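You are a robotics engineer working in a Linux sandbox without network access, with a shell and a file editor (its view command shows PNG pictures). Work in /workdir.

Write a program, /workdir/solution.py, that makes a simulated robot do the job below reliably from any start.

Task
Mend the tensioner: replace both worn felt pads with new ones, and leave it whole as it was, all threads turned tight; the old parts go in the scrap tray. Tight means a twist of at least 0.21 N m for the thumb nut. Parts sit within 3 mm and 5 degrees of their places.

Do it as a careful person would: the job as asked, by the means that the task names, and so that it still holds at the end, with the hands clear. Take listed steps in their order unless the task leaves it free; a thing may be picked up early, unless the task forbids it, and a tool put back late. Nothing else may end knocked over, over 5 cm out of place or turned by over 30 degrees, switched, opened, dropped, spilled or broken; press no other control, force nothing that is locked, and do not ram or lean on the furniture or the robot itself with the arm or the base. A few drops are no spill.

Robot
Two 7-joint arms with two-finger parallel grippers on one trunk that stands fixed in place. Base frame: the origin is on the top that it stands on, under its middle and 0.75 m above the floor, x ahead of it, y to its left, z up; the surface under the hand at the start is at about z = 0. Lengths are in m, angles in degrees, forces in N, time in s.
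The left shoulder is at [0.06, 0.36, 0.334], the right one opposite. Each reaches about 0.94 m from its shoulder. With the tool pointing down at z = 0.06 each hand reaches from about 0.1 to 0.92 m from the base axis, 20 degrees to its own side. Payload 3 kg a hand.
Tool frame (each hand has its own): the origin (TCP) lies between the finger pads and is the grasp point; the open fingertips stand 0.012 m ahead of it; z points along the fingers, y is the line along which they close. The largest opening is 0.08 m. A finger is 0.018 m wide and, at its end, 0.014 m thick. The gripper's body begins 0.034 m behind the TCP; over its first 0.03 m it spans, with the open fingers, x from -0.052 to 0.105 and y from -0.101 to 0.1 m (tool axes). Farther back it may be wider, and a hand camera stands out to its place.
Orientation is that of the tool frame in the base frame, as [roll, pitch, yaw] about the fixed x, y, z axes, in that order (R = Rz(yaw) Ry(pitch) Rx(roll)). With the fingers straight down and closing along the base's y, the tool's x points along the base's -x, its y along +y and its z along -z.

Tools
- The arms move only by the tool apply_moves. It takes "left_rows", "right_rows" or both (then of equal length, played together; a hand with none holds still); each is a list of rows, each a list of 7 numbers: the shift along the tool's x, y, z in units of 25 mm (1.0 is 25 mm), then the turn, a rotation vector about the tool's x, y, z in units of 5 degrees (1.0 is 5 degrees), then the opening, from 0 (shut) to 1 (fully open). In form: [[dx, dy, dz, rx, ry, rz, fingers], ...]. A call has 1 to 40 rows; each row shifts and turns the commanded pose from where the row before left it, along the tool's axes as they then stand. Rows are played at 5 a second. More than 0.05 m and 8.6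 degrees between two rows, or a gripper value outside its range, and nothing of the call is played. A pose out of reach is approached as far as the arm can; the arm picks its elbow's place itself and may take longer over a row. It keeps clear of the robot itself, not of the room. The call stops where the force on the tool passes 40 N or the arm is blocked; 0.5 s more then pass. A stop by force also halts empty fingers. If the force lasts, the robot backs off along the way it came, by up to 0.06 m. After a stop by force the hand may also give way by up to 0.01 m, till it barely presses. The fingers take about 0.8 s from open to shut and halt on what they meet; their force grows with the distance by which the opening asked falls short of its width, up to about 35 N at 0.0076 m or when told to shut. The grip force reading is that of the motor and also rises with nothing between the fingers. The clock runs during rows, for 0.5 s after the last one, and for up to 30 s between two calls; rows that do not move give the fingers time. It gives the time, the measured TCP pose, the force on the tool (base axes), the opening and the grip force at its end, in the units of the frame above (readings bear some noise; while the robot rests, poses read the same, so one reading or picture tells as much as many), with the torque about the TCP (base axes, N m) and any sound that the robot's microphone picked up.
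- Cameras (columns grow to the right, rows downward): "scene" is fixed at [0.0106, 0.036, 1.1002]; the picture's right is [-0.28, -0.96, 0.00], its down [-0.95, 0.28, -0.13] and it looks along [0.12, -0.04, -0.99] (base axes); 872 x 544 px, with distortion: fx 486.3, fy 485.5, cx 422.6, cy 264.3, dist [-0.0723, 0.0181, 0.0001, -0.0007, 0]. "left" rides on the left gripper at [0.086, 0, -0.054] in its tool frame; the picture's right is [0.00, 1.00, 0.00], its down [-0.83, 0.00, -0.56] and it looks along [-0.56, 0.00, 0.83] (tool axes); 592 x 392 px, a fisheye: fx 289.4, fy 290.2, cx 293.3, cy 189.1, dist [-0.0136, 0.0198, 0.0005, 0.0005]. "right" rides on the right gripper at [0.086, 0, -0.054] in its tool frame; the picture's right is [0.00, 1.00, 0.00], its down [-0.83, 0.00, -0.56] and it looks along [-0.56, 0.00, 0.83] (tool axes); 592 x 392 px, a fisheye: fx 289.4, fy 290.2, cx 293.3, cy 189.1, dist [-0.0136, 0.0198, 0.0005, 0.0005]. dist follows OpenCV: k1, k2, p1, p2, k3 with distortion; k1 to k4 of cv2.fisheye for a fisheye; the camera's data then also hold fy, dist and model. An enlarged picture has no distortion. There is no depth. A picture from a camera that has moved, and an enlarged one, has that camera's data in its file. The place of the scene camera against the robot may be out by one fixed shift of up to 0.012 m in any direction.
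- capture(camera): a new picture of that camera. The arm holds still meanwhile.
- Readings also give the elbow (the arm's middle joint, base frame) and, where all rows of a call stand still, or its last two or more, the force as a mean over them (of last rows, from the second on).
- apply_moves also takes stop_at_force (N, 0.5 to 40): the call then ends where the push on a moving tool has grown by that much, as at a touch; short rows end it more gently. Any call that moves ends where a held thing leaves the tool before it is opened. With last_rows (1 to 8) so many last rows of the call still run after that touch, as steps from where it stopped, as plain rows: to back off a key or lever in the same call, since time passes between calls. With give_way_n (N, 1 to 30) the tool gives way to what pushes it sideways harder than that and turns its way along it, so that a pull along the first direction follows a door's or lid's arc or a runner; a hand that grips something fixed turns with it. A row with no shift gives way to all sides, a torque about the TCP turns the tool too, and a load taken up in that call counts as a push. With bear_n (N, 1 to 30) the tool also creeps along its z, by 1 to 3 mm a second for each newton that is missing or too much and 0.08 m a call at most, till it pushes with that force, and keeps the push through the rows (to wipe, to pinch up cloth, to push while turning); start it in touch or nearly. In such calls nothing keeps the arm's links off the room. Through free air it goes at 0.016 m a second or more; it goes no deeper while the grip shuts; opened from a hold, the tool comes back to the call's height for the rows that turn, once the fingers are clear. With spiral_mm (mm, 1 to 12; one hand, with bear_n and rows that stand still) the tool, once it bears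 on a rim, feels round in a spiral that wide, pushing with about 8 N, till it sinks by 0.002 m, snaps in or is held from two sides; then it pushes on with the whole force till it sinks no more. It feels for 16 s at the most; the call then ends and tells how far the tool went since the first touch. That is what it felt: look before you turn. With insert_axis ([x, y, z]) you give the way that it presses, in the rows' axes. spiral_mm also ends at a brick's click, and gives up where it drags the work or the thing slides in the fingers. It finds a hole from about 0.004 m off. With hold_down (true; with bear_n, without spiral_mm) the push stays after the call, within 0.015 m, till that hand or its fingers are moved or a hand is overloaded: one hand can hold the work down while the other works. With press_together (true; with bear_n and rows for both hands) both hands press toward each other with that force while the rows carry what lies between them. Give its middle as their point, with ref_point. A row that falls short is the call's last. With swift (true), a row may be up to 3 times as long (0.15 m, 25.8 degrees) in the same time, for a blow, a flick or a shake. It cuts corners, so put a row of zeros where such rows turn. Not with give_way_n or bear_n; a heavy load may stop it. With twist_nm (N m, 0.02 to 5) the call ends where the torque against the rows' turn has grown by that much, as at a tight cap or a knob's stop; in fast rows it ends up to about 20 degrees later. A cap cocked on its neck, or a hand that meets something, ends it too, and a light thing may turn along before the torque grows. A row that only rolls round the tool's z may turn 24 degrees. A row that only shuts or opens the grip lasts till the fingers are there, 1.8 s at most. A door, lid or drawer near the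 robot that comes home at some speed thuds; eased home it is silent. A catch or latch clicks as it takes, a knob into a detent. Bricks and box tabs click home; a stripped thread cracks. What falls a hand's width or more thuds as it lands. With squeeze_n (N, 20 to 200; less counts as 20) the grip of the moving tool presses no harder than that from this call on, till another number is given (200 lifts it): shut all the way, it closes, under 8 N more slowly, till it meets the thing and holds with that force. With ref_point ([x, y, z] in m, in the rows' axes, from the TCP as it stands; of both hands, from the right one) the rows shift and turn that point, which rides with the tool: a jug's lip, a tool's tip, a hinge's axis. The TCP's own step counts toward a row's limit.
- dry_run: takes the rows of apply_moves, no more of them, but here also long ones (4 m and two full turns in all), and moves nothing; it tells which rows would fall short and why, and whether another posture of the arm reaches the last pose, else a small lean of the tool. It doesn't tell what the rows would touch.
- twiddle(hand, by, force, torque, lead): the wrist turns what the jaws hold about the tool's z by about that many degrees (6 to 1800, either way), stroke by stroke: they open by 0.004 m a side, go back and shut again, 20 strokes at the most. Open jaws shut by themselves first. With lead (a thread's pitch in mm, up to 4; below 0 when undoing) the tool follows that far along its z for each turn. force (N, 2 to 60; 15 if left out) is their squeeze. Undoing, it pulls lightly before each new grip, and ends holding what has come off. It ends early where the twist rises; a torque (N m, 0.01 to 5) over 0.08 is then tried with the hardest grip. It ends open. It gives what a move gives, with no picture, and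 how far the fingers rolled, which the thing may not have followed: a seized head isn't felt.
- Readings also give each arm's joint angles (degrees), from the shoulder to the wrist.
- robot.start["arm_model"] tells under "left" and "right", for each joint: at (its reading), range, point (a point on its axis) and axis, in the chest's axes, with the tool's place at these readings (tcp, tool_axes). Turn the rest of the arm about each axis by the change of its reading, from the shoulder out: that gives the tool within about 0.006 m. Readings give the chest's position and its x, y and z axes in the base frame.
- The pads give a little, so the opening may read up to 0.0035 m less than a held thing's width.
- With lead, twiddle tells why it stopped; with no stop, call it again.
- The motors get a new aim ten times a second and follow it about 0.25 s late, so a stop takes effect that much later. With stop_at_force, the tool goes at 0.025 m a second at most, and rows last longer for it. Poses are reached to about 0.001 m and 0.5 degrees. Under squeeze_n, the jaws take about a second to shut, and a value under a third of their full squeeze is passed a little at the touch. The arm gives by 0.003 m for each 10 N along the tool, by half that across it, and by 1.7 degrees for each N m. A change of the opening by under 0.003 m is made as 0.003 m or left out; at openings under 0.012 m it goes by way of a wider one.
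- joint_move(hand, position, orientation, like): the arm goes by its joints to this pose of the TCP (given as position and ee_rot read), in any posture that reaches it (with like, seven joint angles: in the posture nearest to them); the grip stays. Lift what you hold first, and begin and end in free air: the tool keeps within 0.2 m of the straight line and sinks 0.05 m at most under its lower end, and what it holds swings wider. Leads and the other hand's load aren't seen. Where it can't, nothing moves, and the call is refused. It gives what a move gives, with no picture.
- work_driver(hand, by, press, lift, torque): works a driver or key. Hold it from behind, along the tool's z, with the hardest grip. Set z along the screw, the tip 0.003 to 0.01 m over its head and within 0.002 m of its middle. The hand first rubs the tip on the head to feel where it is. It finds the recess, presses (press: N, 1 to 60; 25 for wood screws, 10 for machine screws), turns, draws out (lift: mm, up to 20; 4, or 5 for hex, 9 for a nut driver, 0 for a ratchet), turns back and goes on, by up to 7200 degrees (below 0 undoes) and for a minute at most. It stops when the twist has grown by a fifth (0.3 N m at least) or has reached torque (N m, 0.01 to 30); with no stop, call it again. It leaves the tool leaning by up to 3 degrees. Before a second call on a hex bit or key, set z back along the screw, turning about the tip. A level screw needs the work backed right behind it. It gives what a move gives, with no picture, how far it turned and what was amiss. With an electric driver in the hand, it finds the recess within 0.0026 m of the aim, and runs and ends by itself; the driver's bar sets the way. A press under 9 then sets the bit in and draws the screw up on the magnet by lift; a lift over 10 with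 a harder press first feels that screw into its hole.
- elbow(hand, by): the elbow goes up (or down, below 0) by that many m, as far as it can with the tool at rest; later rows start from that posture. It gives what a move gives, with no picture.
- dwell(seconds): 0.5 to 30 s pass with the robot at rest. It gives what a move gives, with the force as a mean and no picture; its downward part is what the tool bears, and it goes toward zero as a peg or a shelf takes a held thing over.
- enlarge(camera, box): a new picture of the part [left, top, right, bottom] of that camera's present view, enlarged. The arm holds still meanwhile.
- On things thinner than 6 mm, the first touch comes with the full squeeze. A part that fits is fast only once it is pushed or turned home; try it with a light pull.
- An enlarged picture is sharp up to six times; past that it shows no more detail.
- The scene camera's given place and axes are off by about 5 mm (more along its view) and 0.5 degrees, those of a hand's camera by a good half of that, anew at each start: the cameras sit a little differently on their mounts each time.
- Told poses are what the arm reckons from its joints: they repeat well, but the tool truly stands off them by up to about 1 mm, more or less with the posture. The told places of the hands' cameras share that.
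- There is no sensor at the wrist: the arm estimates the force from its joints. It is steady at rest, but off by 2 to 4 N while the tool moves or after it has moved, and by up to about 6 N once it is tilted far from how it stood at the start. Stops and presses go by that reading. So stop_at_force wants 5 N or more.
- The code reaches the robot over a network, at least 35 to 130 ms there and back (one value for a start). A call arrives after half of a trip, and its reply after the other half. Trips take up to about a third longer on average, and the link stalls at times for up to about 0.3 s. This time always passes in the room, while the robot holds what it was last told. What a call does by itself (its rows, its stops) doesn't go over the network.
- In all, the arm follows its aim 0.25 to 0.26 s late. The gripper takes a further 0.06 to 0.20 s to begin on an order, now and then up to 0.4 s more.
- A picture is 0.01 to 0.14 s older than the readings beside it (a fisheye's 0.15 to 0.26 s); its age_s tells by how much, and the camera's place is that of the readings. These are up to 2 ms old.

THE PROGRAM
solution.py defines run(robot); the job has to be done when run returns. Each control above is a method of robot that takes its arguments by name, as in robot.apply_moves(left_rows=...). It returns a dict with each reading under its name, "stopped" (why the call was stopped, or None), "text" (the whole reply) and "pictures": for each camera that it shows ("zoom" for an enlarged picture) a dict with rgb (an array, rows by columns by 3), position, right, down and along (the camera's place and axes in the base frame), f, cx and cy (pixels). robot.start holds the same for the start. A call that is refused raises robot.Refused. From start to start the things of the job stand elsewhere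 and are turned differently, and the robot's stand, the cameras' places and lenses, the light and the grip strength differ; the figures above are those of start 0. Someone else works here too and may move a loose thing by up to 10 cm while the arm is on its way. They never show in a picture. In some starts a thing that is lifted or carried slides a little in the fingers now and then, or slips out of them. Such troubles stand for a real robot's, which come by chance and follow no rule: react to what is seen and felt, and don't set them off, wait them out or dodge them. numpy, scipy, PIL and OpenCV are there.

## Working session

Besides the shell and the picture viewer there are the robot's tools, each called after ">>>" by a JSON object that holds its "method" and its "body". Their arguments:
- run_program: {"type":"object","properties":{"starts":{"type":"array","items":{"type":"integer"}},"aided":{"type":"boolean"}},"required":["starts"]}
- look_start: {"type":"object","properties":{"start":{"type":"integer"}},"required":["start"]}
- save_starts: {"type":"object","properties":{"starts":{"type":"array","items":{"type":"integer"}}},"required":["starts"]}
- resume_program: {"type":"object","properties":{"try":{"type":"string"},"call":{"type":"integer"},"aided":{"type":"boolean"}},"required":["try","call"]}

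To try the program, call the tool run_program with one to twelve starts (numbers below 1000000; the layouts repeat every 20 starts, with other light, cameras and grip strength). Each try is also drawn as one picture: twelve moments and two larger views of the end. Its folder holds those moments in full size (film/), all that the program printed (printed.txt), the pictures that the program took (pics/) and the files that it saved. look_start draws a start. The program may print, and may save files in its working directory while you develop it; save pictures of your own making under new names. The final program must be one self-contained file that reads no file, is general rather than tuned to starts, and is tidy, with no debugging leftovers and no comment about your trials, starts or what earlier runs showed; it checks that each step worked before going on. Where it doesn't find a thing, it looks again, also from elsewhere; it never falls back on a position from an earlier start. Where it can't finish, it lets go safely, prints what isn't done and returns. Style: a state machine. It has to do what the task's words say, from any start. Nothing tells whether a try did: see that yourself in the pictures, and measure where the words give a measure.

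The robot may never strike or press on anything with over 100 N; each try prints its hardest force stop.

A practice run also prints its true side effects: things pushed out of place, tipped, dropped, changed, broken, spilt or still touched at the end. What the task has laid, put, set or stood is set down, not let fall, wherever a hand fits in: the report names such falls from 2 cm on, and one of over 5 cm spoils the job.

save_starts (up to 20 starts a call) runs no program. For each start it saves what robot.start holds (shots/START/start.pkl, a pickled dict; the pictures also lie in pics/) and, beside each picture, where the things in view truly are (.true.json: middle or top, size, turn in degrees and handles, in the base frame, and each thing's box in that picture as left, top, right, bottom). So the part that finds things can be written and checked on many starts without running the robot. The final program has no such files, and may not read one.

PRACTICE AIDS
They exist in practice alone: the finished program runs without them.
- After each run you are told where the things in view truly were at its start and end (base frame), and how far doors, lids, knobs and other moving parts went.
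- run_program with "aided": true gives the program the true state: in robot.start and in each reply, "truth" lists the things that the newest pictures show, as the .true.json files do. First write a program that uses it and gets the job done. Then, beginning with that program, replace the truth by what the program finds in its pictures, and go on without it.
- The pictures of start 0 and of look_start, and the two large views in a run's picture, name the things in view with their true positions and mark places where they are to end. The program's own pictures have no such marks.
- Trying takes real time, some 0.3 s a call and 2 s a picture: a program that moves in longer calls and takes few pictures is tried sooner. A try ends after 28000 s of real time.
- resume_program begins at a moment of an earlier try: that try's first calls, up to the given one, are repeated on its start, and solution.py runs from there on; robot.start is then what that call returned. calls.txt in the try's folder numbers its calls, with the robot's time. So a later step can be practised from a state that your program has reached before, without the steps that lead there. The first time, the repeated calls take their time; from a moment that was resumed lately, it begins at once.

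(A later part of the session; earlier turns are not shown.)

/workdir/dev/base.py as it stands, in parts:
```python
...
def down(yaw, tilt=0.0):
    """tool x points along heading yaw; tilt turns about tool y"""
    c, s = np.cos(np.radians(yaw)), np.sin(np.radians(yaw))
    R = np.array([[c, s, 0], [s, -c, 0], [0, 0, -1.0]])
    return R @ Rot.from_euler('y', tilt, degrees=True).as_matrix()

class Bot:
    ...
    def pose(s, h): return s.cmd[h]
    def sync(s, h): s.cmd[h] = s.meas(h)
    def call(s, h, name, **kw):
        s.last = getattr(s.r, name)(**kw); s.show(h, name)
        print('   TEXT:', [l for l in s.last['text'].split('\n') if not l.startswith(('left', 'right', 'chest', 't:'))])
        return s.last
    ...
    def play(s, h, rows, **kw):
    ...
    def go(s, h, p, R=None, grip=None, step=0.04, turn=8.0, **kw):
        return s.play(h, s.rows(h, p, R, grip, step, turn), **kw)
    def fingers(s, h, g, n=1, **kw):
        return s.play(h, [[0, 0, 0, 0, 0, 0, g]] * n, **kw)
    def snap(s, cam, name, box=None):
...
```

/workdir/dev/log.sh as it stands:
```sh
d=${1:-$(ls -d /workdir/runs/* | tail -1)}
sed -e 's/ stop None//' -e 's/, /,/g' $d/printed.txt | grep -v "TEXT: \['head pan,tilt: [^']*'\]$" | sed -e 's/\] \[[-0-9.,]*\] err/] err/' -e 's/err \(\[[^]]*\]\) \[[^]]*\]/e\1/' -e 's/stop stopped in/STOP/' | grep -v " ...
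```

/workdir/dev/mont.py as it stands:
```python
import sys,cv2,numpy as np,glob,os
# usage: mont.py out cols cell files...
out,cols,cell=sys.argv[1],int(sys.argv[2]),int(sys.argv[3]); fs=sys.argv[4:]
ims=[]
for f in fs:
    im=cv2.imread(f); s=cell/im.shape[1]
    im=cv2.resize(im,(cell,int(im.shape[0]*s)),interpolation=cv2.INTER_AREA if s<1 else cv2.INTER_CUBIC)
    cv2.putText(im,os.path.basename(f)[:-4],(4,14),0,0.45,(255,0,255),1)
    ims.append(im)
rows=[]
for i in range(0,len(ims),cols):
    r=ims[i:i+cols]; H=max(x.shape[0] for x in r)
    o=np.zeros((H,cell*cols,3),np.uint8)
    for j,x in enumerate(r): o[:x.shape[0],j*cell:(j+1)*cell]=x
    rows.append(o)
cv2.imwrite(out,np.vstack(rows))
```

View /tmp/m.png

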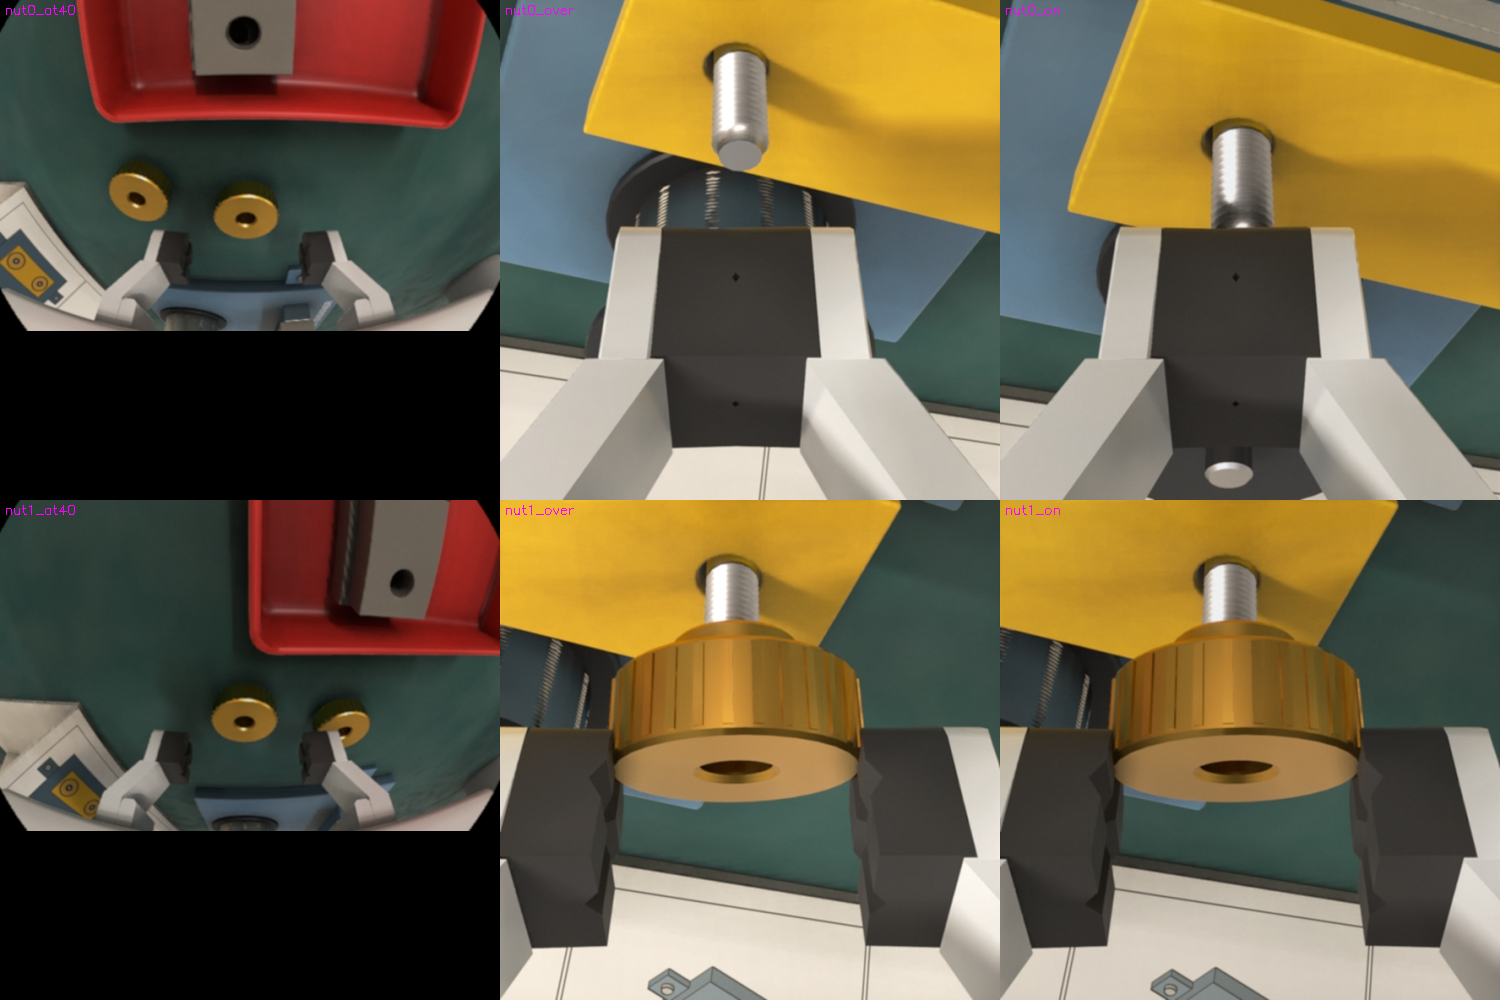

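```bash
cd /workdir; cat > dev/e8.py <<'EOF'
h = 'right'
def find(b, name):
    r = b.r.capture(camera=h)
    return [t for t in r['truth'] if t['name'] == name and 'centre' in t]
def must(b):
    if b.last['stopped']: raise RuntimeError('stopped')
def stroke(b, sign, dz, n=8, a=4.5, **kw):
    rows = [[0, 0, 0, 0, 0, 0, 0.5]] + [[0, 0, dz / 0.025, 0, 0, 0, 0.5]] + [[0, 0, 0, 0, 0, -sign * a, 0.5]] * n + [[0, 0, 0, 0, 0, 0, 0.5]] + [[0, 0, 0, 0, 0, 0, 0.0]]
    b.play(h, rows)
    return b.play(h, [[0, 0, 0, 0, 0, sign * a, 0.0]] * n, **kw)
def run(robot):
    b = Bot(robot); b.grip[h] = 0.7
    x, y = 0.287, -0.02
    R = down(-90)
    for i, (pos, sy) in enumerate((((0.328, -0.18), -0.032), ((0.38, -0.19), 0.032))):
        def nut(tag): print('NUT', tag, [(t['centre'], t['yaw'], t.get('tilt')) for t in find(b, 'thumb nut') if abs(t['centre'][1] - y - sy) < 0.01])
        b.go(h, [*pos, 0.125], R, grip=0.48); b.go(h, [*pos, 0.04]); b.go(h, [*pos, 0.017], step=0.003, stop_at_force=8); must(b); b.fingers(h, 0)
        b.go(h, [*pos, 0.115]); b.go(h, [x, y + sy, 0.11]); b.go(h, [x, y + sy, 0.105], down(20), turn=8.5)
        b.snap(h, f'nut{i}_over', [220, 200, 370, 350]); nut('over')
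        b.go(h, [x, y + sy, 0.085], step=0.002, stop_at_force=6)
        b.snap(h, f'nut{i}_on', [220, 200, 370, 350]); nut('on')
        if i == 0:
            for k in range(18):
                if k: stroke(b, 1, 0.000625, twist_nm=0.15)
                else: b.play(h, [[0, 0, 0, 0, 0, 4.5, 0.0]] * 8, bear_n=4)
                st = b.last['stopped']
                nut(k)
                if st and k: break
            b.call(h, 'dwell', seconds=1)
            for k in range(3):
                b.play(h, [[0, 0, 0, 0, 0, 0.4, 0.0]])
                nut('more')
        else:
            for k in range(3):
                b.call(h, 'twiddle', hand=h, by=1800, force=20, torque=0.3, lead=1.25); b.sync(h)
                print(b.last['text'])
                nut(k)
                if b.last['stopped']: break
        b.fingers(h, 0.5)
        p, Rn = b.pose(h)
        b.go(h, [p[0], p[1], 0.125]); b.go(h, [p[0], p[1], 0.125], R)
EOF
cat dev/base.py dev/e8.py > solution.py
```

```text
(no output)
```

>>> {"method": "resume_program", "body": {"try": "runs/011_start1", "call": 227, "aided": true}}

```text
start 1: the program ran to its end; ended at 676 s after 60 calls; force stops 0; side effects: none; picture: runs/012_start1/film.png
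truly, at the start (base frame, m): felt pad middle [0.374, 0.242, 0.005], turned 108.0 degrees; felt pad middle [0.207, 0.12, 0.005], turned -106.0 degrees; pressure plate middle [0.287, -0.02, 0.052], turned -90.0 degrees; wire guard middle [0.287, -0.02, 0.06], turned -90.0 degrees; thumb nut middle [0.287, 0.012, 0.072], turned -90.0 degrees; thumb nut middle [0.287, -0.052, 0.072], turned -90.0 degrees; worn felt pad middle [0.287, -0.02, 0.033], turned -90.0 degrees; worn felt pad middle [0.287, -0.02, 0.043], turned -90.0 degrees; scrap tray top [0.307, -0.31, 0.004], turned -90.0 degrees; leaflet middle [0.566, 0.032, 0.133], turned -87.0 degrees; stock carton middle [0.647, -0.54, 0.05], turned -87.0 degrees; scrap tray middle [0.307, -0.31, 0.014], turned -90.0 degrees
truly, at the end (base frame, m): felt pad middle [0.287, -0.019, 0.033], turned 90.0 degrees; felt pad middle [0.287, -0.02, 0.043], turned -90.0 degrees; pressure plate middle [0.287, -0.021, 0.052], turned -90.0 degrees; wire guard middle [0.287, -0.021, 0.06], turned -90.0 degrees; thumb nut middle [0.287, 0.012, 0.072], turned 71.0 degrees; thumb nut middle [0.287, -0.052, 0.076], turned 89.0 degrees; worn felt pad middle [0.329, -0.291, 0.019], turned -90.0 degrees; worn felt pad middle [0.332, -0.291, 0.009], turned -90.0 degrees; scrap tray top [0.312, -0.31, 0.004], turned -90.0 degrees; leaflet middle [0.566, 0.032, 0.133], turned -87.0 degrees; scrap tray middle [0.312, -0.31, 0.014], turned -90.0 degrees
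2]
left_opening: 0.08
left_finger_force: 0.0
left_joint angles: [53.1, -6.6, -55.0, 70.1, 1.7, 115.0, -1.3]
left_elbow: [0.1201, 0.392, 0.653]
right_position: [0.2872, 0.012, 0.0806]
right_ee_rot: [180.0, 0.0, 139.2]
right_contact_force: [-1.3, -1.8, -0.1]
right_mean force: [-1.28, -1.87, -0.09]
right_moment: [0.18, -0.19, 0.1]
right_opening: 0.0447
right_finger_force: 0.1
right_joint angles: [-41.9, -44.3, 109.5, 143.1, 69.7, 44.7, 52.7]
right_elbow: [-0.0669, -0.1411, 0.5409]
chest position: [0.0001, -0.0001, 0.3338]
chest axes: [[1.0, 0.0, 0.0], [0.0, 1.0, 0.0], [0.0, 0.0, 1.0]]
head pan, tilt: [-14.6, 67.1]
fingers rolled: 900.0
strokes: 6
NUT 1 [([0.287, 0.012, 0.072], -146.0, 0)]
twiddle r t 671.8 [0.2862, 0.0111, 0.0809] [180.0, 0.2, -132.8] err [-1.  -0.9  0.3] [ 0.  -0.2 88. ] F [-0.7, -1.5, 2.3] M [0.26, -0.09, 0.09] op 0.0443 0.1 q [-48.1, -33.5, 115.6, 144.6, 60.0, 34.9, -30.1] stop None
   TEXT: ['head pan, tilt: [-14.6, 67.1]', 'fingers rolled: 694.0', 'strokes: 8']
t: 671.8
left_position: [0.5223, 0.3995, 0.6747]
left_ee_rot: [-173.0, -1.0, 179.6]
left_contact_force: [-1.1, 0.5, -0.8]
left_mean force: [-1.15, 0.54, -0.85]
left_moment: [-0.01, -0.16, -0.02]
left_opening: 0.08
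left_finger_force: 0.1
left_joint angles: [53.0, -6.6, -54.9, 70.1, 1.7, 115.0, -1.3]
left_elbow: [0.1201, 0.392, 0.653]
right_position: [0.2862, 0.0111, 0.0809]
right_ee_rot: [180.0, 0.2, -132.8]
right_contact_force: [-0.7, -1.5, 2.3]
right_mean force: [-0.92, -1.61, 2.38]
right_moment: [0.26, -0.09, 0.09]
right_opening: 0.0443
right_finger_force: 0.1
right_joint angles: [-48.1, -33.5, 115.6, 144.6, 60.0, 34.9, -30.1]
right_elbow: [-0.021, -0.159, 0.578]
chest position: [0.0001, -0.0001, 0.3338]
chest axes: [[1.0, 0.0, 0.0], [0.0, 1.0, 0.0], [0.0, 0.0, 1.0]]
head pan, tilt: [-14.6, 67.1]
fingers rolled: 694.0
strokes: 8
NUT 2 [([0.287, 0.012, 0.072], 71.0, 0)]
 r t 672.9 [0.2862, 0.0111, 0.0808] [180.0, 0.2, -132.8] err [ 0.   0.  -0.1] [0. 0. 0.] F [-0.6, -1.5, 2.3] M [0.26, -0.08, 0.09] op 0.0403 0.1 q [-48.1, -33.5, 115.6, 144.6, 60.0, 34.9, -30.1] stop None
 r t 673.9 [0.2864, 0.0115, 0.1242] [180.0, 0.2, -132.8] err [ 0.2  0.4 -0.8] [0. 0. 0.] F [-0.5, -1.0, 0.5] M [0.05, -0.06, -0.01] op 0.0403 0.0 q [-37.4, -29.8, 102.6, 146.4, 51.4, 38.3, -24.5] stop None
 r t 675.7 [0.2865, 0.0116, 0.1245] [180.0, 0.0, -89.6] err [ 0.3  0.5 -0.5] [-0.   0.   0.4] F [-0.5, -1.9, 0.4] M [0.18, 0.03, -0.03] op 0.0403 0.1 q [-42.1, -20.9, 106.4, 147.6, 39.6, 32.6, -59.8] stop None
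```

```bash
cd /workdir; bash dev/log.sh | grep -v "^left_\|^right_\|^chest\|^head\|^t:" | sed 's/ q \[[^]]*\]//' | cut -c1-230
```

```text
 r t 387.8 [0.3283,-0.1796,0.1249] e[ 0.3  0.4 -0.1] F [-1.1,-1.8,0.1] M [0.19,-0.13,0.11] op 0.0389 0.0
 r t 389.5 [0.3283,-0.1805,0.0399] e[ 0.3 -0.5 -0.1] F [-0.1,-1.6,1.3] M [0.16,-0.12,0.24] op 0.0389 0.0
 r t 391.6 [0.3287,-0.1798,0.017] e[0.7 0.2 0. ] F [0.0,-1.5,1.8] M [0.17,-0.16,0.21] op 0.0389 0.0
 r t 392.8 [0.3287,-0.1799,0.0171] e[0.7 0.1 0.1] F [0.1,-1.5,1.7] M [0.15,-0.17,0.16] op 0.0283 43.7
 r t 394.8 [0.328,-0.1799,0.1149] e[ 0.   0.1 -0.1] F [-0.2,0.2,1.1] M [-0.03,-0.1,-0.19] op 0.0283 44.2
 r t 396.5 [0.2867,-0.0514,0.1105] e[-0.3  0.6  0.5] F [-2.0,-1.0,0.9] M [0.17,-0.26,0.17] op 0.0283 43.7
 r t 399.8 [0.2869,-0.052,0.1046] e[-0.1  0.  -0.4] F [-0.1,0.5,0.5] M [-0.06,-0.09,0.15] op 0.0283 44.1
NUT over [([0.287,-0.052,0.095],94.0,0)]
 r t 402.5 [0.2871,-0.0518,0.0892] e[0. 0. 0.] F [0.3,-0.6,1.5] M [0.2,-0.03,0.17] op 0.0283 43.6 STOP row 10 (right hand): the force on the tool changed by as much as was asked; the commanded pose now lies on the row's line,as fa
NUT on [([0.287,-0.052,0.079],94.0,0)]
 r t 405.5 [0.2866,-0.0523,0.0884] e[0. 0. 0.] F [-4.2,-1.7,2.3] M [0.17,-0.11,0.28] op 0.0283 43.6
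NUT 0 [([0.287,-0.052,0.079],-86.0,0)]
 r t 409.6 [0.287,-0.052,0.0873] e[ 0.4  0.3 -0.5] F [-0.2,-2.4,1.0] M [0.14,-0.14,0.1] op 0.0286 43.9
 r t 411.8 [0.287,-0.052,0.0868] e[ 0.4  0.3 -1. ] F [1.4,-1.9,1.7] M [0.19,-0.11,0.1] op 0.0283 44.4
NUT 1 [([0.287,-0.052,0.078],94.0,0)]
 r t 415.7 [0.2872,-0.0519,0.0869] e[ 0.6  0.4 -0.3] F [-1.0,-2.2,1.8] M [0.27,-0.32,0.14] op 0.0283 43.9
 r t 417.9 [0.2864,-0.052,0.0863] e[-0.2  0.3 -0.9] F [-0.3,-3.3,2.3] M [0.25,-0.08,0.08] op 0.0283 43.6
NUT 2 [([0.287,-0.052,0.077],-85.0,0)]
 r t 422.0 [0.2868,-0.0518,0.0864] e[ 0.2  0.5 -0.1] F [-1.4,-2.5,0.8] M [0.24,-0.26,0.08] op 0.0283 44.2
 r t 424.6 [0.2865,-0.052,0.0858] e[-0.1  0.3 -0.7] F [-0.8,-2.2,0.9] M [0.13,-0.14,0.12] op 0.0283 43.8
NUT 3 [([0.287,-0.052,0.077],95.0,0)]
 r t 428.4 [0.2868,-0.0519,0.0856] e[ 0.2  0.4 -0.3] F [-0.7,-1.3,1.2] M [0.03,-0.14,0.11] op 0.0283 44.0
 r t 430.6 [0.287,-0.0519,0.0851] e[ 0.4  0.4 -0.8] F [-0.4,-2.7,0.5] M [0.25,-0.07,0.07] op 0.0283 43.5
NUT 4 [([0.287,-0.052,0.076],-85.0,0)]
 r t 434.5 [0.287,-0.0519,0.0851] e[ 0.4  0.4 -0.2] F [-1.2,0.1,1.3] M [0.11,-0.19,0.04] op 0.0283 43.6
   TEXT: ['head pan,tilt: [-14.6,67.1]','stopped in row 8 (right hand): the torque grew by the amount asked; the commanded pose is now the measured one']
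 r t 437.2 [0.2868,-0.0519,0.0846] e[0. 0. 0.] F [0.4,-2.9,0.9] M [0.24,-0.08,0.14] op 0.0283 43.7 STOP row 8 (right hand): the torque grew by the amount asked; the commanded pose is now the measured one
NUT 5 [([0.287,-0.052,0.076],95.0,0)]
dwell r t 438.9 [0.2868,-0.0519,0.0846] e[0. 0. 0.] F [0.4,-2.7,0.8] M [0.25,-0.09,0.16] op 0.0283 43.7
 r t 439.6 [0.2868,-0.0519,0.0846] e[0. 0. 0.] F [0.5,-2.6,1.6] M [0.3,-0.1,0.11] op 0.0283 44.9
NUT more [([0.287,-0.052,0.076],93.0,0)]
 r t 440.5 [0.2868,-0.0519,0.0846] e[0. 0. 0.] F [0.3,-2.7,1.7] M [0.18,-0.09,0.02] op 0.0283 43.9
NUT more [([0.287,-0.052,0.076],91.0,0)]
 r t 441.4 [0.2868,-0.0519,0.0846] e[0. 0. 0.] F [0.3,-2.8,2.0] M [0.22,-0.08,0.03] op 0.0283 44.0
NUT more [([0.287,-0.052,0.076],89.0,0)]
 r t 442.4 [0.2868,-0.0519,0.0845] e[ 0.   0.  -0.1] F [-0.1,-2.4,1.6] M [0.22,-0.08,0.01] op 0.0403 0.0
 r t 443.4 [0.286,-0.0524,0.1252] e[-0.8 -0.5  0.2] F [-1.7,-1.5,1.8] M [0.17,-0.3,-0.11] op 0.0403 0.0
 r t 446.0 [0.2869,-0.0516,0.1248] e[ 0.1  0.3 -0.2] F [0.3,-1.5,1.6] M [0.12,-0.1,0.09] op 0.0403 0.1
 r t 447.6 [0.3792,-0.191,0.1246] e[-0.8 -1.  -0.4] F [-0.4,-2.4,2.9] M [0.27,-0.09,-0.01] op 0.0374 0.2
 r t 449.5 [0.3795,-0.1903,0.0395] e[-0.5 -0.3 -0.5] F [-1.2,-2.5,0.7] M [0.34,-0.24,0.24] op 0.0374 0.0
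 r t 451.6 [0.3796,-0.1903,0.017] e[-0.4 -0.3 -0. ] F [0.3,-1.6,1.6] M [0.2,-0.07,0.2] op 0.0374 0.0
 r t 452.8 [0.3794,-0.1902,0.0168] e[-0.6 -0.2 -0.2] F [0.8,-1.6,1.6] M [0.17,-0.08,0.2] op 0.0283 43.2
 r t 454.2 [0.3792,-0.1907,0.1144] e[-0.8 -0.7 -0.6] F [-0.4,-1.7,0.9] M [0.25,-0.02,-0.03] op 0.0283 44.3
 r t 456.0 [0.2868,0.0122,0.1102] e[-0.2  0.2  0.2] F [0.1,-1.4,-0.4] M [0.13,-0.15,-0.02] op 0.0283 43.9
 r t 459.2 [0.2866,0.012,0.1046] e[-0.4 -0.  -0.4] F [-0.4,-0.8,0.6] M [0.16,-0.09,0.08] op 0.0283 44.0
NUT over [([0.287,0.012,0.096],95.0,0)]
 r t 462.2 [0.2868,0.0119,0.088] e[0. 0. 0.] F [-0.4,-1.7,1.7] M [0.13,0.0,0.21] op 0.0283 44.5 STOP row 11 (right hand): the force on the tool changed by as much as was asked; the commanded pose now lies on the row's line,as far 
NUT on [([0.287,0.012,0.079],95.0,0)]
twiddle r t 530.7 [0.287,0.0119,0.0828] e[ 0.2  0.  -5.2] F [0.9,-0.2,1.9] M [0.06,-0.03,0.04] op 0.0447 0.0
   TEXT: ['head pan,tilt: [-14.6,67.1]','fingers rolled: 1140.0','strokes: 7']
fingers rolled: 1140.0
strokes: 7
NUT 0 [([0.287,0.012,0.075],35.0,0)]
twiddle r t 596.8 [0.2872,0.012,0.0806] e[ 0.2  0.1 -2.2] F [-1.3,-1.8,-0.1] M [0.18,-0.19,0.1] op 0.0447 0.1
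   TEXT: ['head pan,tilt: [-14.6,67.1]','fingers rolled: 900.0','strokes: 6']
fingers rolled: 900.0
strokes: 6
NUT 1 [([0.287,0.012,0.072],-146.0,0)]
twiddle r t 671.8 [0.2862,0.0111,0.0809] e[-1.  -0.9  0.3] F [-0.7,-1.5,2.3] M [0.26,-0.09,0.09] op 0.0443 0.1
   TEXT: ['head pan,tilt: [-14.6,67.1]','fingers rolled: 694.0','strokes: 8']
fingers rolled: 694.0
strokes: 8
NUT 2 [([0.287,0.012,0.072],71.0,0)]
 r t 672.9 [0.2862,0.0111,0.0808] e[ 0.   0.  -0.1] F [-0.6,-1.5,2.3] M [0.26,-0.08,0.09] op 0.0403 0.1
 r t 673.9 [0.2864,0.0115,0.1242] e[ 0.2  0.4 -0.8] F [-0.5,-1.0,0.5] M [0.05,-0.06,-0.01] op 0.0403 0.0
 r t 675.7 [0.2865,0.0116,0.1245] e[ 0.3  0.5 -0.5] F [-0.5,-1.9,0.4] M [0.18,0.03,-0.03] op 0.0403 0.1
```

```bash
cd /workdir; tail -5 runs/012_start1/calls.txt; cat > dev/e9.py <<'EOF'
h = 'right'
def find(b, name):
    r = b.r.capture(camera=h)
    return [t for t in r['truth'] if t['name'] == name and 'centre' in t]
def must(b):
    if b.last['stopped']: raise RuntimeError('stopped')
def run(robot):
    b = Bot(robot); b.grip[h] = 0.5
    b.show = lambda *a: None
    x, y = 0.287, -0.02
    R = down(-90)
    def nut(sy): return [(t['centre'][2], t['yaw']) for t in find(b, 'thumb nut') if abs(t['centre'][1] - y - sy) < 0.01]
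    def log(tag, sy):
        L = b.last
        print(tag, 'yaw', L['right_ee_rot'][2], 'cmd', round(Rot.from_matrix(b.cmd[h][1]).as_euler('xyz', degrees=True)[2], 1), 'z', L['right_position'][2], 'Mz', L['right_moment'][2], 'Fz', L['right_contact_force'][2], 'op', L['right_opening'], nut(sy), L['stopped'], [l for l in L['text'].split('\n') if 'sound' in l or 'hear' in l])
    sy = 0.032
    b.go(h, [x, y + sy, 0.125], down(-20)); b.go(h, [x, y + sy, 0.081]); b.fingers(h, 0)
    log('grip', sy)
    for k in range(14):
        b.play(h, [[0, 0, 0, 0, 0, 1.0, 0.0]]); log('tight', sy)
    for k in range(14):
        b.play(h, [[0, 0, 0, 0, 0, -1.0, 0.0]]); log('loose', sy)
    for k in range(6):
        b.play(h, [[0, 0, 0, 0, 0, -4.0, 0.0]]); log('loose', sy)
    for k in range(30):
        b.play(h, [[0, 0, 0, 0, 0, 1.2, 0.0]]); log('tight', sy)
    b.fingers(h, 0.5)
EOF
cat dev/base.py dev/e9.py > solution.py
```

```text
283 671.8 s twiddle
284 671.9 s capture
285 672.9 s apply_moves
286 673.9 s apply_moves
287 675.7 s apply_moves
```

>>> {"method": "resume_program", "body": {"try": "runs/012_start1", "call": 287, "aided": true}}

```text
start 1: the program ran to its end; ended at 741 s after 133 calls; force stops 0; side effects: none; picture: runs/013_start1/film.png
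truly, at the start (base frame, m): felt pad middle [0.374, 0.242, 0.005], turned 108.0 degrees; felt pad middle [0.207, 0.12, 0.005], turned -106.0 degrees; pressure plate middle [0.287, -0.02, 0.052], turned -90.0 degrees; wire guard middle [0.287, -0.02, 0.06], turned -90.0 degrees; thumb nut middle [0.287, 0.012, 0.072], turned -90.0 degrees; thumb nut middle [0.287, -0.052, 0.072], turned -90.0 degrees; worn felt pad middle [0.287, -0.02, 0.033], turned -90.0 degrees; worn felt pad middle [0.287, -0.02, 0.043], turned -90.0 degrees; scrap tray top [0.307, -0.31, 0.004], turned -90.0 degrees; leaflet middle [0.566, 0.032, 0.133], turned -87.0 degrees; stock carton middle [0.647, -0.54, 0.05], turned -87.0 degrees; scrap tray middle [0.307, -0.31, 0.014], turned -90.0 degrees
truly, at the end (base frame, m): felt pad middle [0.287, -0.019, 0.033], turned 90.0 degrees; wire guard middle [0.287, -0.021, 0.06], turned -90.0 degrees; thumb nut middle [0.287, 0.012, 0.072], turned 66.0 degrees; thumb nut middle [0.287, -0.052, 0.076], turned 89.0 degrees; worn felt pad middle [0.329, -0.291, 0.019], turned -90.0 degrees; worn felt pad middle [0.332, -0.291, 0.009], turned -90.0 degrees; scrap tray top [0.312, -0.31, 0.004], turned -90.0 degrees; leaflet middle [0.566, 0.032, 0.133], turned -87.0 degrees; scrap tray middle [0.312, -0.31, 0.014], turned -90.0 degrees
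.11 Fz -2.3 op 0.0283 [(0.072, -149.0)] None []
tight yaw 71.3 cmd 88.0 z 0.0825 Mz 0.05 Fz -1.2 op 0.0283 [(0.072, -155.0)] None []
tight yaw 65.6 cmd 82.0 z 0.0825 Mz 0.12 Fz -0.4 op 0.0283 [(0.072, -161.0)] None []
tight yaw 59.6 cmd 76.0 z 0.0825 Mz 0.08 Fz -1.0 op 0.0283 [(0.072, -167.0)] None []
tight yaw 53.3 cmd 70.0 z 0.0825 Mz -0.03 Fz -0.6 op 0.0283 [(0.072, -173.0)] None []
tight yaw 47.2 cmd 64.0 z 0.0825 Mz 0.04 Fz -1.9 op 0.0283 [(0.072, -179.0)] None []
tight yaw 41.5 cmd 58.0 z 0.0825 Mz -0.07 Fz -2.6 op 0.0283 [(0.072, 176.0)] None []
tight yaw 35.3 cmd 52.0 z 0.0825 Mz 0.06 Fz -1.4 op 0.0283 [(0.072, 169.0)] None []
tight yaw 29.5 cmd 46.0 z 0.0825 Mz 0.1 Fz -2.4 op 0.0283 [(0.072, 163.0)] None []
tight yaw 23.2 cmd 40.0 z 0.0824 Mz 0.09 Fz -2.2 op 0.0283 [(0.072, 157.0)] None []
tight yaw 17.5 cmd 34.0 z 0.0824 Mz 0.13 Fz -2.3 op 0.0283 [(0.072, 152.0)] None []
tight yaw 11.5 cmd 28.0 z 0.0824 Mz 0.05 Fz -2.8 op 0.0283 [(0.072, 146.0)] None []
tight yaw 5.3 cmd 22.0 z 0.0824 Mz 0.16 Fz -2.3 op 0.0283 [(0.072, 139.0)] None []
tight yaw -0.8 cmd 16.0 z 0.0824 Mz 0.19 Fz -3.5 op 0.0283 [(0.072, 133.0)] None []
tight yaw -6.6 cmd 10.0 z 0.0824 Mz 0.02 Fz -2.8 op 0.0283 [(0.072, 128.0)] None []
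tight yaw -12.8 cmd 4.0 z 0.0823 Mz 0.16 Fz -3.6 op 0.0283 [(0.072, 121.0)] None []
tight yaw -18.5 cmd -2.0 z 0.0824 Mz -0.02 Fz -2.9 op 0.0283 [(0.072, 116.0)] None []
tight yaw -24.4 cmd -8.0 z 0.0823 Mz 0.06 Fz -3.5 op 0.0283 [(0.072, 110.0)] None []
tight yaw -30.5 cmd -14.0 z 0.0822 Mz 0.1 Fz -3.2 op 0.0283 [(0.072, 104.0)] None []
tight yaw -36.5 cmd -20.0 z 0.0822 Mz 0.15 Fz -2.9 op 0.0283 [(0.072, 98.0)] None []
tight yaw -42.5 cmd -26.0 z 0.0822 Mz 0.12 Fz -2.5 op 0.0283 [(0.072, 92.0)] None []
tight yaw -48.3 cmd -32.0 z 0.0822 Mz 0.24 Fz -2.7 op 0.0283 [(0.072, 86.0)] None []
tight yaw -54.1 cmd -38.0 z 0.0823 Mz 0.16 Fz -3.5 op 0.0283 [(0.072, 81.0)] None []
tight yaw -59.9 cmd -44.0 z 0.0823 Mz 0.38 Fz -2.7 op 0.0283 [(0.072, 76.0)] None []
tight yaw -65.7 cmd -50.0 z 0.0824 Mz 0.43 Fz -3.7 op 0.0286 [(0.072, 71.0)] None []
tight yaw -71.6 cmd -56.0 z 0.0825 Mz 0.59 Fz -1.6 op 0.0286 [(0.072, 67.0)] None []
tight yaw -77.7 cmd -62.0 z 0.083 Mz 0.24 Fz -1.3 op 0.029 [(0.072, 66.0)] None []
tight yaw -83.9 cmd -68.0 z 0.0831 Mz 0.29 Fz -0.7 op 0.0292 [(0.072, 66.0)] None []
tight yaw -90.3 cmd -74.0 z 0.0832 Mz 0.13 Fz -0.4 op 0.029 [(0.072, 66.0)] None []
tight yaw -96.5 cmd -80.0 z 0.0833 Mz 0.05 Fz 2.0 op 0.0286 [(0.072, 66.0)] None []
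```

```bash
cd /workdir; cat $(ls -d runs/* | tail -1)/printed.txt | cut -c1-200
```

```text
grip yaw -20.4 cmd -20.0 z 0.0809 Mz 0.13 Fz 1.1 op 0.0292 [(0.072, 71.0)] None []
tight yaw -25.1 cmd -25.0 z 0.0812 Mz 0.35 Fz 0.6 op 0.029 [(0.072, 71.0)] None []
tight yaw -30.6 cmd -30.0 z 0.0814 Mz -0.05 Fz 1.1 op 0.0286 [(0.072, 71.0)] None []
tight yaw -34.7 cmd -35.0 z 0.0816 Mz 0.33 Fz 0.5 op 0.0286 [(0.072, 71.0)] None []
tight yaw -39.3 cmd -40.0 z 0.0817 Mz 0.61 Fz 0.6 op 0.0286 [(0.072, 68.0)] None []
tight yaw -44.4 cmd -45.0 z 0.0818 Mz 0.63 Fz 1.2 op 0.0288 [(0.072, 67.0)] None []
tight yaw -49.7 cmd -50.0 z 0.082 Mz 0.27 Fz 0.5 op 0.029 [(0.072, 67.0)] None []
tight yaw -54.9 cmd -55.0 z 0.0823 Mz 0.38 Fz 0.0 op 0.0292 [(0.072, 67.0)] None []
tight yaw -60.0 cmd -60.0 z 0.0823 Mz 0.24 Fz 0.1 op 0.029 [(0.072, 67.0)] None []
tight yaw -65.5 cmd -65.0 z 0.0824 Mz -0.03 Fz 4.8 op 0.0286 [(0.072, 67.0)] None []
tight yaw -69.5 cmd -70.0 z 0.0824 Mz 0.49 Fz 1.6 op 0.0286 [(0.072, 67.0)] None []
tight yaw -74.4 cmd -75.0 z 0.0824 Mz 0.53 Fz 2.3 op 0.0286 [(0.072, 66.0)] None []
tight yaw -79.9 cmd -80.0 z 0.0824 Mz 0.08 Fz 2.5 op 0.029 [(0.072, 66.0)] None []
tight yaw -84.8 cmd -85.0 z 0.0823 Mz 0.29 Fz 6.3 op 0.0292 [(0.072, 66.0)] None []
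tight yaw -89.9 cmd -90.0 z 0.0823 Mz 0.14 Fz 1.8 op 0.029 [(0.072, 66.0)] None []
loose yaw -86.2 cmd -85.0 z 0.0823 Mz -0.2 Fz 1.6 op 0.0292 [(0.072, 66.0)] None []
loose yaw -80.7 cmd -80.0 z 0.0822 Mz -0.03 Fz 2.6 op 0.0292 [(0.072, 66.0)] None []
loose yaw -75.6 cmd -75.0 z 0.0821 Mz -0.09 Fz 2.0 op 0.0288 [(0.072, 66.0)] None []
loose yaw -70.7 cmd -70.0 z 0.0821 Mz 0.23 Fz 1.0 op 0.0286 [(0.072, 66.0)] None []
loose yaw -66.0 cmd -65.0 z 0.0821 Mz -0.38 Fz 2.9 op 0.0286 [(0.072, 67.0)] None []
loose yaw -61.0 cmd -60.0 z 0.0821 Mz -0.27 Fz 1.8 op 0.0283 [(0.072, 72.0)] None []
loose yaw -55.7 cmd -55.0 z 0.0821 Mz -0.14 Fz 3.3 op 0.0283 [(0.072, 77.0)] None []
loose yaw -50.7 cmd -50.0 z 0.082 Mz -0.15 Fz 1.7 op 0.0283 [(0.072, 82.0)] None []
loose yaw -45.5 cmd -45.0 z 0.0821 Mz -0.04 Fz 1.5 op 0.0283 [(0.072, 87.0)] None []
loose yaw -40.6 cmd -40.0 z 0.0821 Mz 0.07 Fz 0.4 op 0.0283 [(0.072, 92.0)] None []
loose yaw -35.6 cmd -35.0 z 0.0821 Mz -0.01 Fz 1.6 op 0.0283 [(0.072, 97.0)] None []
loose yaw -30.6 cmd -30.0 z 0.0821 Mz 0.07 Fz 2.1 op 0.0283 [(0.072, 102.0)] None []
loose yaw -25.4 cmd -25.0 z 0.0821 Mz 0.08 Fz 2.0 op 0.0283 [(0.072, 108.0)] None []
loose yaw -20.4 cmd -20.0 z 0.0821 Mz 0.02 Fz 1.8 op 0.0283 [(0.072, 113.0)] None []
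loose yaw -0.4 cmd 0.0 z 0.0822 Mz 0.07 Fz 1.7 op 0.0283 [(0.072, 133.0)] None []
loose yaw 20.1 cmd 20.0 z 0.0823 Mz 0.11 Fz 1.1 op 0.0283 [(0.072, 153.0)] None []
loose yaw 39.9 cmd 40.0 z 0.0823 Mz 0.07 Fz 4.9 op 0.0283 [(0.072, 173.0)] None []
loose yaw 59.8 cmd 60.0 z 0.0824 Mz -0.04 Fz 5.7 op 0.0283 [(0.072, -167.0)] None []
loose yaw 79.8 cmd 80.0 z 0.0824 Mz 0.07 Fz 4.8 op 0.0283 [(0.072, -147.0)] None []
loose yaw 83.3 cmd 100.0 z 0.0825 Mz 0.01 Fz -2.7 op 0.0283 [(0.072, -143.0)] None []
tight yaw 77.3 cmd 94.0 z 0.0825 Mz -0.11 Fz -2.3 op 0.0283 [(0.072, -149.0)] None []
tight yaw 71.3 cmd 88.0 z 0.0825 Mz 0.05 Fz -1.2 op 0.0283 [(0.072, -155.0)] None []
tight yaw 65.6 cmd 82.0 z 0.0825 Mz 0.12 Fz -0.4 op 0.0283 [(0.072, -161.0)] None []
tight yaw 59.6 cmd 76.0 z 0.0825 Mz 0.08 Fz -1.0 op 0.0283 [(0.072, -167.0)] None []
tight yaw 53.3 cmd 70.0 z 0.0825 Mz -0.03 Fz -0.6 op 0.0283 [(0.072, -173.0)] None []
tight yaw 47.2 cmd 64.0 z 0.0825 Mz 0.04 Fz -1.9 op 0.0283 [(0.072, -179.0)] None []
tight yaw 41.5 cmd 58.0 z 0.0825 Mz -0.07 Fz -2.6 op 0.0283 [(0.072, 176.0)] None []
tight yaw 35.3 cmd 52.0 z 0.0825 Mz 0.06 Fz -1.4 op 0.0283 [(0.072, 169.0)] None []
tight yaw 29.5 cmd 46.0 z 0.0825 Mz 0.1 Fz -2.4 op 0.0283 [(0.072, 163.0)] None []
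tight yaw 23.2 cmd 40.0 z 0.0824 Mz 0.09 Fz -2.2 op 0.0283 [(0.072, 157.0)] None []
tight yaw 17.5 cmd 34.0 z 0.0824 Mz 0.13 Fz -2.3 op 0.0283 [(0.072, 152.0)] None []
tight yaw 11.5 cmd 28.0 z 0.0824 Mz 0.05 Fz -2.8 op 0.0283 [(0.072, 146.0)] None []
tight yaw 5.3 cmd 22.0 z 0.0824 Mz 0.16 Fz -2.3 op 0.0283 [(0.072, 139.0)] None []
tight yaw -0.8 cmd 16.0 z 0.0824 Mz 0.19 Fz -3.5 op 0.0283 [(0.072, 133.0)] None []
tight yaw -6.6 cmd 10.0 z 0.0824 Mz 0.02 Fz -2.8 op 0.0283 [(0.072, 128.0)] None []
tight yaw -12.8 cmd 4.0 z 0.0823 Mz 0.16 Fz -3.6 op 0.0283 [(0.072, 121.0)] None []
tight yaw -18.5 cmd -2.0 z 0.0824 Mz -0.02 Fz -2.9 op 0.0283 [(0.072, 116.0)] None []
tight yaw -24.4 cmd -8.0 z 0.0823 Mz 0.06 Fz -3.5 op 0.0283 [(0.072, 110.0)] None []
tight yaw -30.5 cmd -14.0 z 0.0822 Mz 0.1 Fz -3.2 op 0.0283 [(0.072, 104.0)] None []
tight yaw -36.5 cmd -20.0 z 0.0822 Mz 0.15 Fz -2.9 op 0.0283 [(0.072, 98.0)] None []
tight yaw -42.5 cmd -26.0 z 0.0822 Mz 0.12 Fz -2.5 op 0.0283 [(0.072, 92.0)] None []
tight yaw -48.3 cmd -32.0 z 0.0822 Mz 0.24 Fz -2.7 op 0.0283 [(0.072, 86.0)] None []
tight yaw -54.1 cmd -38.0 z 0.0823 Mz 0.16 Fz -3.5 op 0.0283 [(0.072, 81.0)] None []
tight yaw -59.9 cmd -44.0 z 0.0823 Mz 0.38 Fz -2.7 op 0.0283 [(0.072, 76.0)] None []
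tight yaw -65.7 cmd -50.0 z 0.0824 Mz 0.43 Fz -3.7 op 0.0286 [(0.072, 71.0)] None []
tight yaw -71.6 cmd -56.0 z 0.0825 Mz 0.59 Fz -1.6 op 0.0286 [(0.072, 67.0)] None []
tight yaw -77.7 cmd -62.0 z 0.083 Mz 0.24 Fz -1.3 op 0.029 [(0.072, 66.0)] None []
tight yaw -83.9 cmd -68.0 z 0.0831 Mz 0.29 Fz -0.7 op 0.0292 [(0.072, 66.0)] None []
tight yaw -90.3 cmd -74.0 z 0.0832 Mz 0.13 Fz -0.4 op 0.029 [(0.072, 66.0)] None []
tight yaw -96.5 cmd -80.0 z 0.0833 Mz 0.05 Fz 2.0 op 0.0286 [(0.072, 66.0)] None []
```

```bash
cd /workdir; ls runs/005_start0 runs/010_start1 runs/009_start1 | tr '\n' ' '; python dev/mont.py /tmp/m.png 3 592 runs/005_start0/o*.png; grep -n "op 0.02[0-7]\|op 0.01" runs/009_start1/printed.txt | sed 's/ q \[[^]]*\]//' | cut -c1-220 | head
```

```text
runs/005_start0: calls.txt film film.png o0.pkl o0.png o1.pkl o1.png o2.pkl o2.png o3.pkl o3.png o4.pkl o4.png o5.pkl o5.png o6.pkl o6.png o7.pkl o7.png o8.pkl o8.png pics printed.txt s3.pkl s3.png s5.pkl s5.png solution.py  runs/009_start1: bare.pkl bare.png bare2.pkl bare2.png bare2z.pkl bare2z.png bare3.pkl bare3.png barez.pkl barez.png cal0.pkl cal0.png cal1.pkl cal1.png cal2.pkl cal2.png calls.txt film film.png guard_held.pkl guard_held.png guard_heldz.pkl guard_heldz.png guard_low.pkl guard_low.png guard_on.pkl guard_on.png guard_onz.pkl guard_onz.png guard_parked.pkl guard_parked.png guard_parkedz.pkl guard_parkedz.png guard_pre.pkl guard_pre.png nut0_held.pkl nut0_held.png nut0_low.pkl nut0_low.png nut0_parked.pkl nut0_parked.png nut0_parkedz.pkl nut0_parkedz.png nut1_held.pkl nut1_held.png nut1_low.pkl nut1_low.png nut1_parked.pkl nut1_parked.png nut1_parkedz.pkl nut1_parkedz.png pics plate_held.pkl plate_held.png plate_heldz.pkl plate_heldz.png plate_low.pkl plate_low.png plate_on.pkl plate_on.png plate_onz.pkl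 plate_onz.png plate_parked.pkl plate_parked.png plate_parkedz.pkl plate_parkedz.png plate_pre.pkl plate_pre.png printed.txt solution.py worn0_held.pkl worn0_held.png worn0_heldz.pkl worn0_heldz.png worn0_low.pkl worn0_low.png worn0_on.pkl worn0_on.png worn0_onz.pkl worn0_onz.png worn0_parked.pkl worn0_parked.png worn0_parkedz.pkl worn0_parkedz.png worn0_pre.pkl worn0_pre.png worn1_held.pkl worn1_held.png worn1_heldz.pkl worn1_heldz.png worn1_low.pkl worn1_low.png worn1_on.pkl worn1_on.png worn1_onz.pkl worn1_onz.png worn1_parked.pkl worn1_parked.png worn1_parkedz.pkl worn1_parkedz.png worn1_pre.pkl worn1_pre.png  runs/010_start1: bare.pkl bare.png bare2z.pkl bare2z.png barez.pkl barez.png calls.txt film film.png guard_at125.pkl guard_at125.png guard_at35.pkl guard_at35.png guard_at60.pkl guard_at60.png guard_donez.pkl guard_donez.png guard_inz.pkl guard_inz.png guard_overz.pkl guard_overz.png new0_at125.pkl new0_at125.png new0_at35.pkl new0_at35.png new0_at60.pkl new0_at60.png new0_donez.pkl new0_donez.png new0_inz.pkl new0_inz.png new0_overz.pkl new0_overz.png new1_at125.pkl new1_at125.png new1_at35.pkl new1_at35.png new1_at60.pkl new1_at60.png new1_donez.pkl new1_donez.png new1_inz.pkl new1_inz.png new1_overz.pkl new1_overz.png pics plate_at125.pkl plate_at125.png plate_at35.pkl plate_at35.png plate_at60.pkl plate_at60.png plate_donez.pkl plate_donez.png plate_inz.pkl plate_inz.png plate_overz.pkl plate_overz.png printed.txt solution.py worn0_gripz.pkl worn0_gripz.png worn0_held.pkl worn0_held.png worn0_heldz.pkl worn0_heldz.png worn0_onz.pkl worn0_onz.png worn0_parked.pkl worn0_parked.png worn1_gripz.pkl worn1_gripz.png worn1_held.pkl worn1_held.png worn1_heldz.pkl worn1_heldz.png worn1_onz.pkl worn1_onz.png worn1_parked.pkl worn1_parked.png 95: r t 274.6 [0.2869, -0.0203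, 0.0534] [-180.0, -0.1, -89.8] err [-0.1 -0.3 -0.1] [-0.1 -0.   0.2] F [-1.6, -1.0, 2.0] M [0.22, -0.09, 0.39] op 0.0204 43.8 stop None
97: r t 275.7 [0.2869, -0.0203, 0.0535] [-180.0, -0.1, -89.8] err [0. 0. 0.] [0. 0. 0.] F [-1.2, -1.1, 2.0] M [0.21, -0.13, 0.27] op 0.0204 43.7 stop stopped in row 2 (right hand): the force on the tool changed by as muc
99: r t 276.8 [0.287, -0.0205, 0.0536] [179.9, 0.2, -89.8] err [0. 0. 0.] [0. 0. 0.] F [-0.8, -0.2, 2.0] M [0.17, -0.17, 0.2] op 0.0204 44.2 stop stopped in row 2 (right hand): the force on the tool passed its limit at 4
101: r t 277.7 [0.2869, -0.0209, 0.0537] [179.9, 0.6, -89.7] err [0. 0. 0.] [0. 0. 0.] F [-1.2, -0.1, 2.4] M [0.1, -0.17, 0.17] op 0.0204 44.1 stop stopped in row 2 (right hand): the force on the tool passed its limit at
103: r t 278.6 [0.2868, -0.0213, 0.0538] [179.9, 1.2, -89.6] err [0. 0. 0.] [0. 0. 0.] F [-0.8, 0.1, 1.7] M [0.02, -0.12, 0.16] op 0.0204 44.0 stop stopped in row 2 (right hand): the force on the tool passed its limit at
105: r t 279.8 [0.2869, -0.0214, 0.0538] [179.9, 1.2, -89.6] err [0. 0. 0.] [0. 0. 0.] F [-0.8, -0.1, 1.5] M [0.02, -0.14, 0.14] op 0.0204 43.4 stop stopped in row 3 (right hand): the force on the tool changed by as much
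112: r t 291.2 [0.2869, -0.02, 0.0435] [-180.0, -0.2, -89.9] err [-0.1 -0.   0. ] [-0.2 -0.   0.1] F [-1.6, -1.9, 1.1] M [0.15, -0.08, 0.32] op 0.0218 43.8 stop None
114: r t 292.3 [0.2869, -0.02, 0.0436] [-180.0, -0.2, -89.9] err [0. 0. 0.] [0. 0. 0.] F [-1.4, -1.9, 1.1] M [0.17, -0.11, 0.2] op 0.0218 43.9 stop stopped in row 3 (right hand): the force on the tool changed by as much 
116: r t 293.4 [0.2869, -0.0204, 0.0439] [179.7, 0.1, -89.8] err [0. 0. 0.] [0. 0. 0.] F [-1.8, -1.0, 1.0] M [0.13, -0.21, 0.11] op 0.0216 44.3 stop stopped in row 2 (right hand): the force on the tool passed its limit a
118: r t 294.2 [0.2869, -0.0207, 0.0442] [179.7, 0.3, -89.8] err [0. 0. 0.] [0. 0. 0.] F [-1.9, -1.1, 1.0] M [0.34, -0.18, 0.13] op 0.0216 44.1 stop stopped in row 2 (right hand): the force on the tool passed its limit a
```

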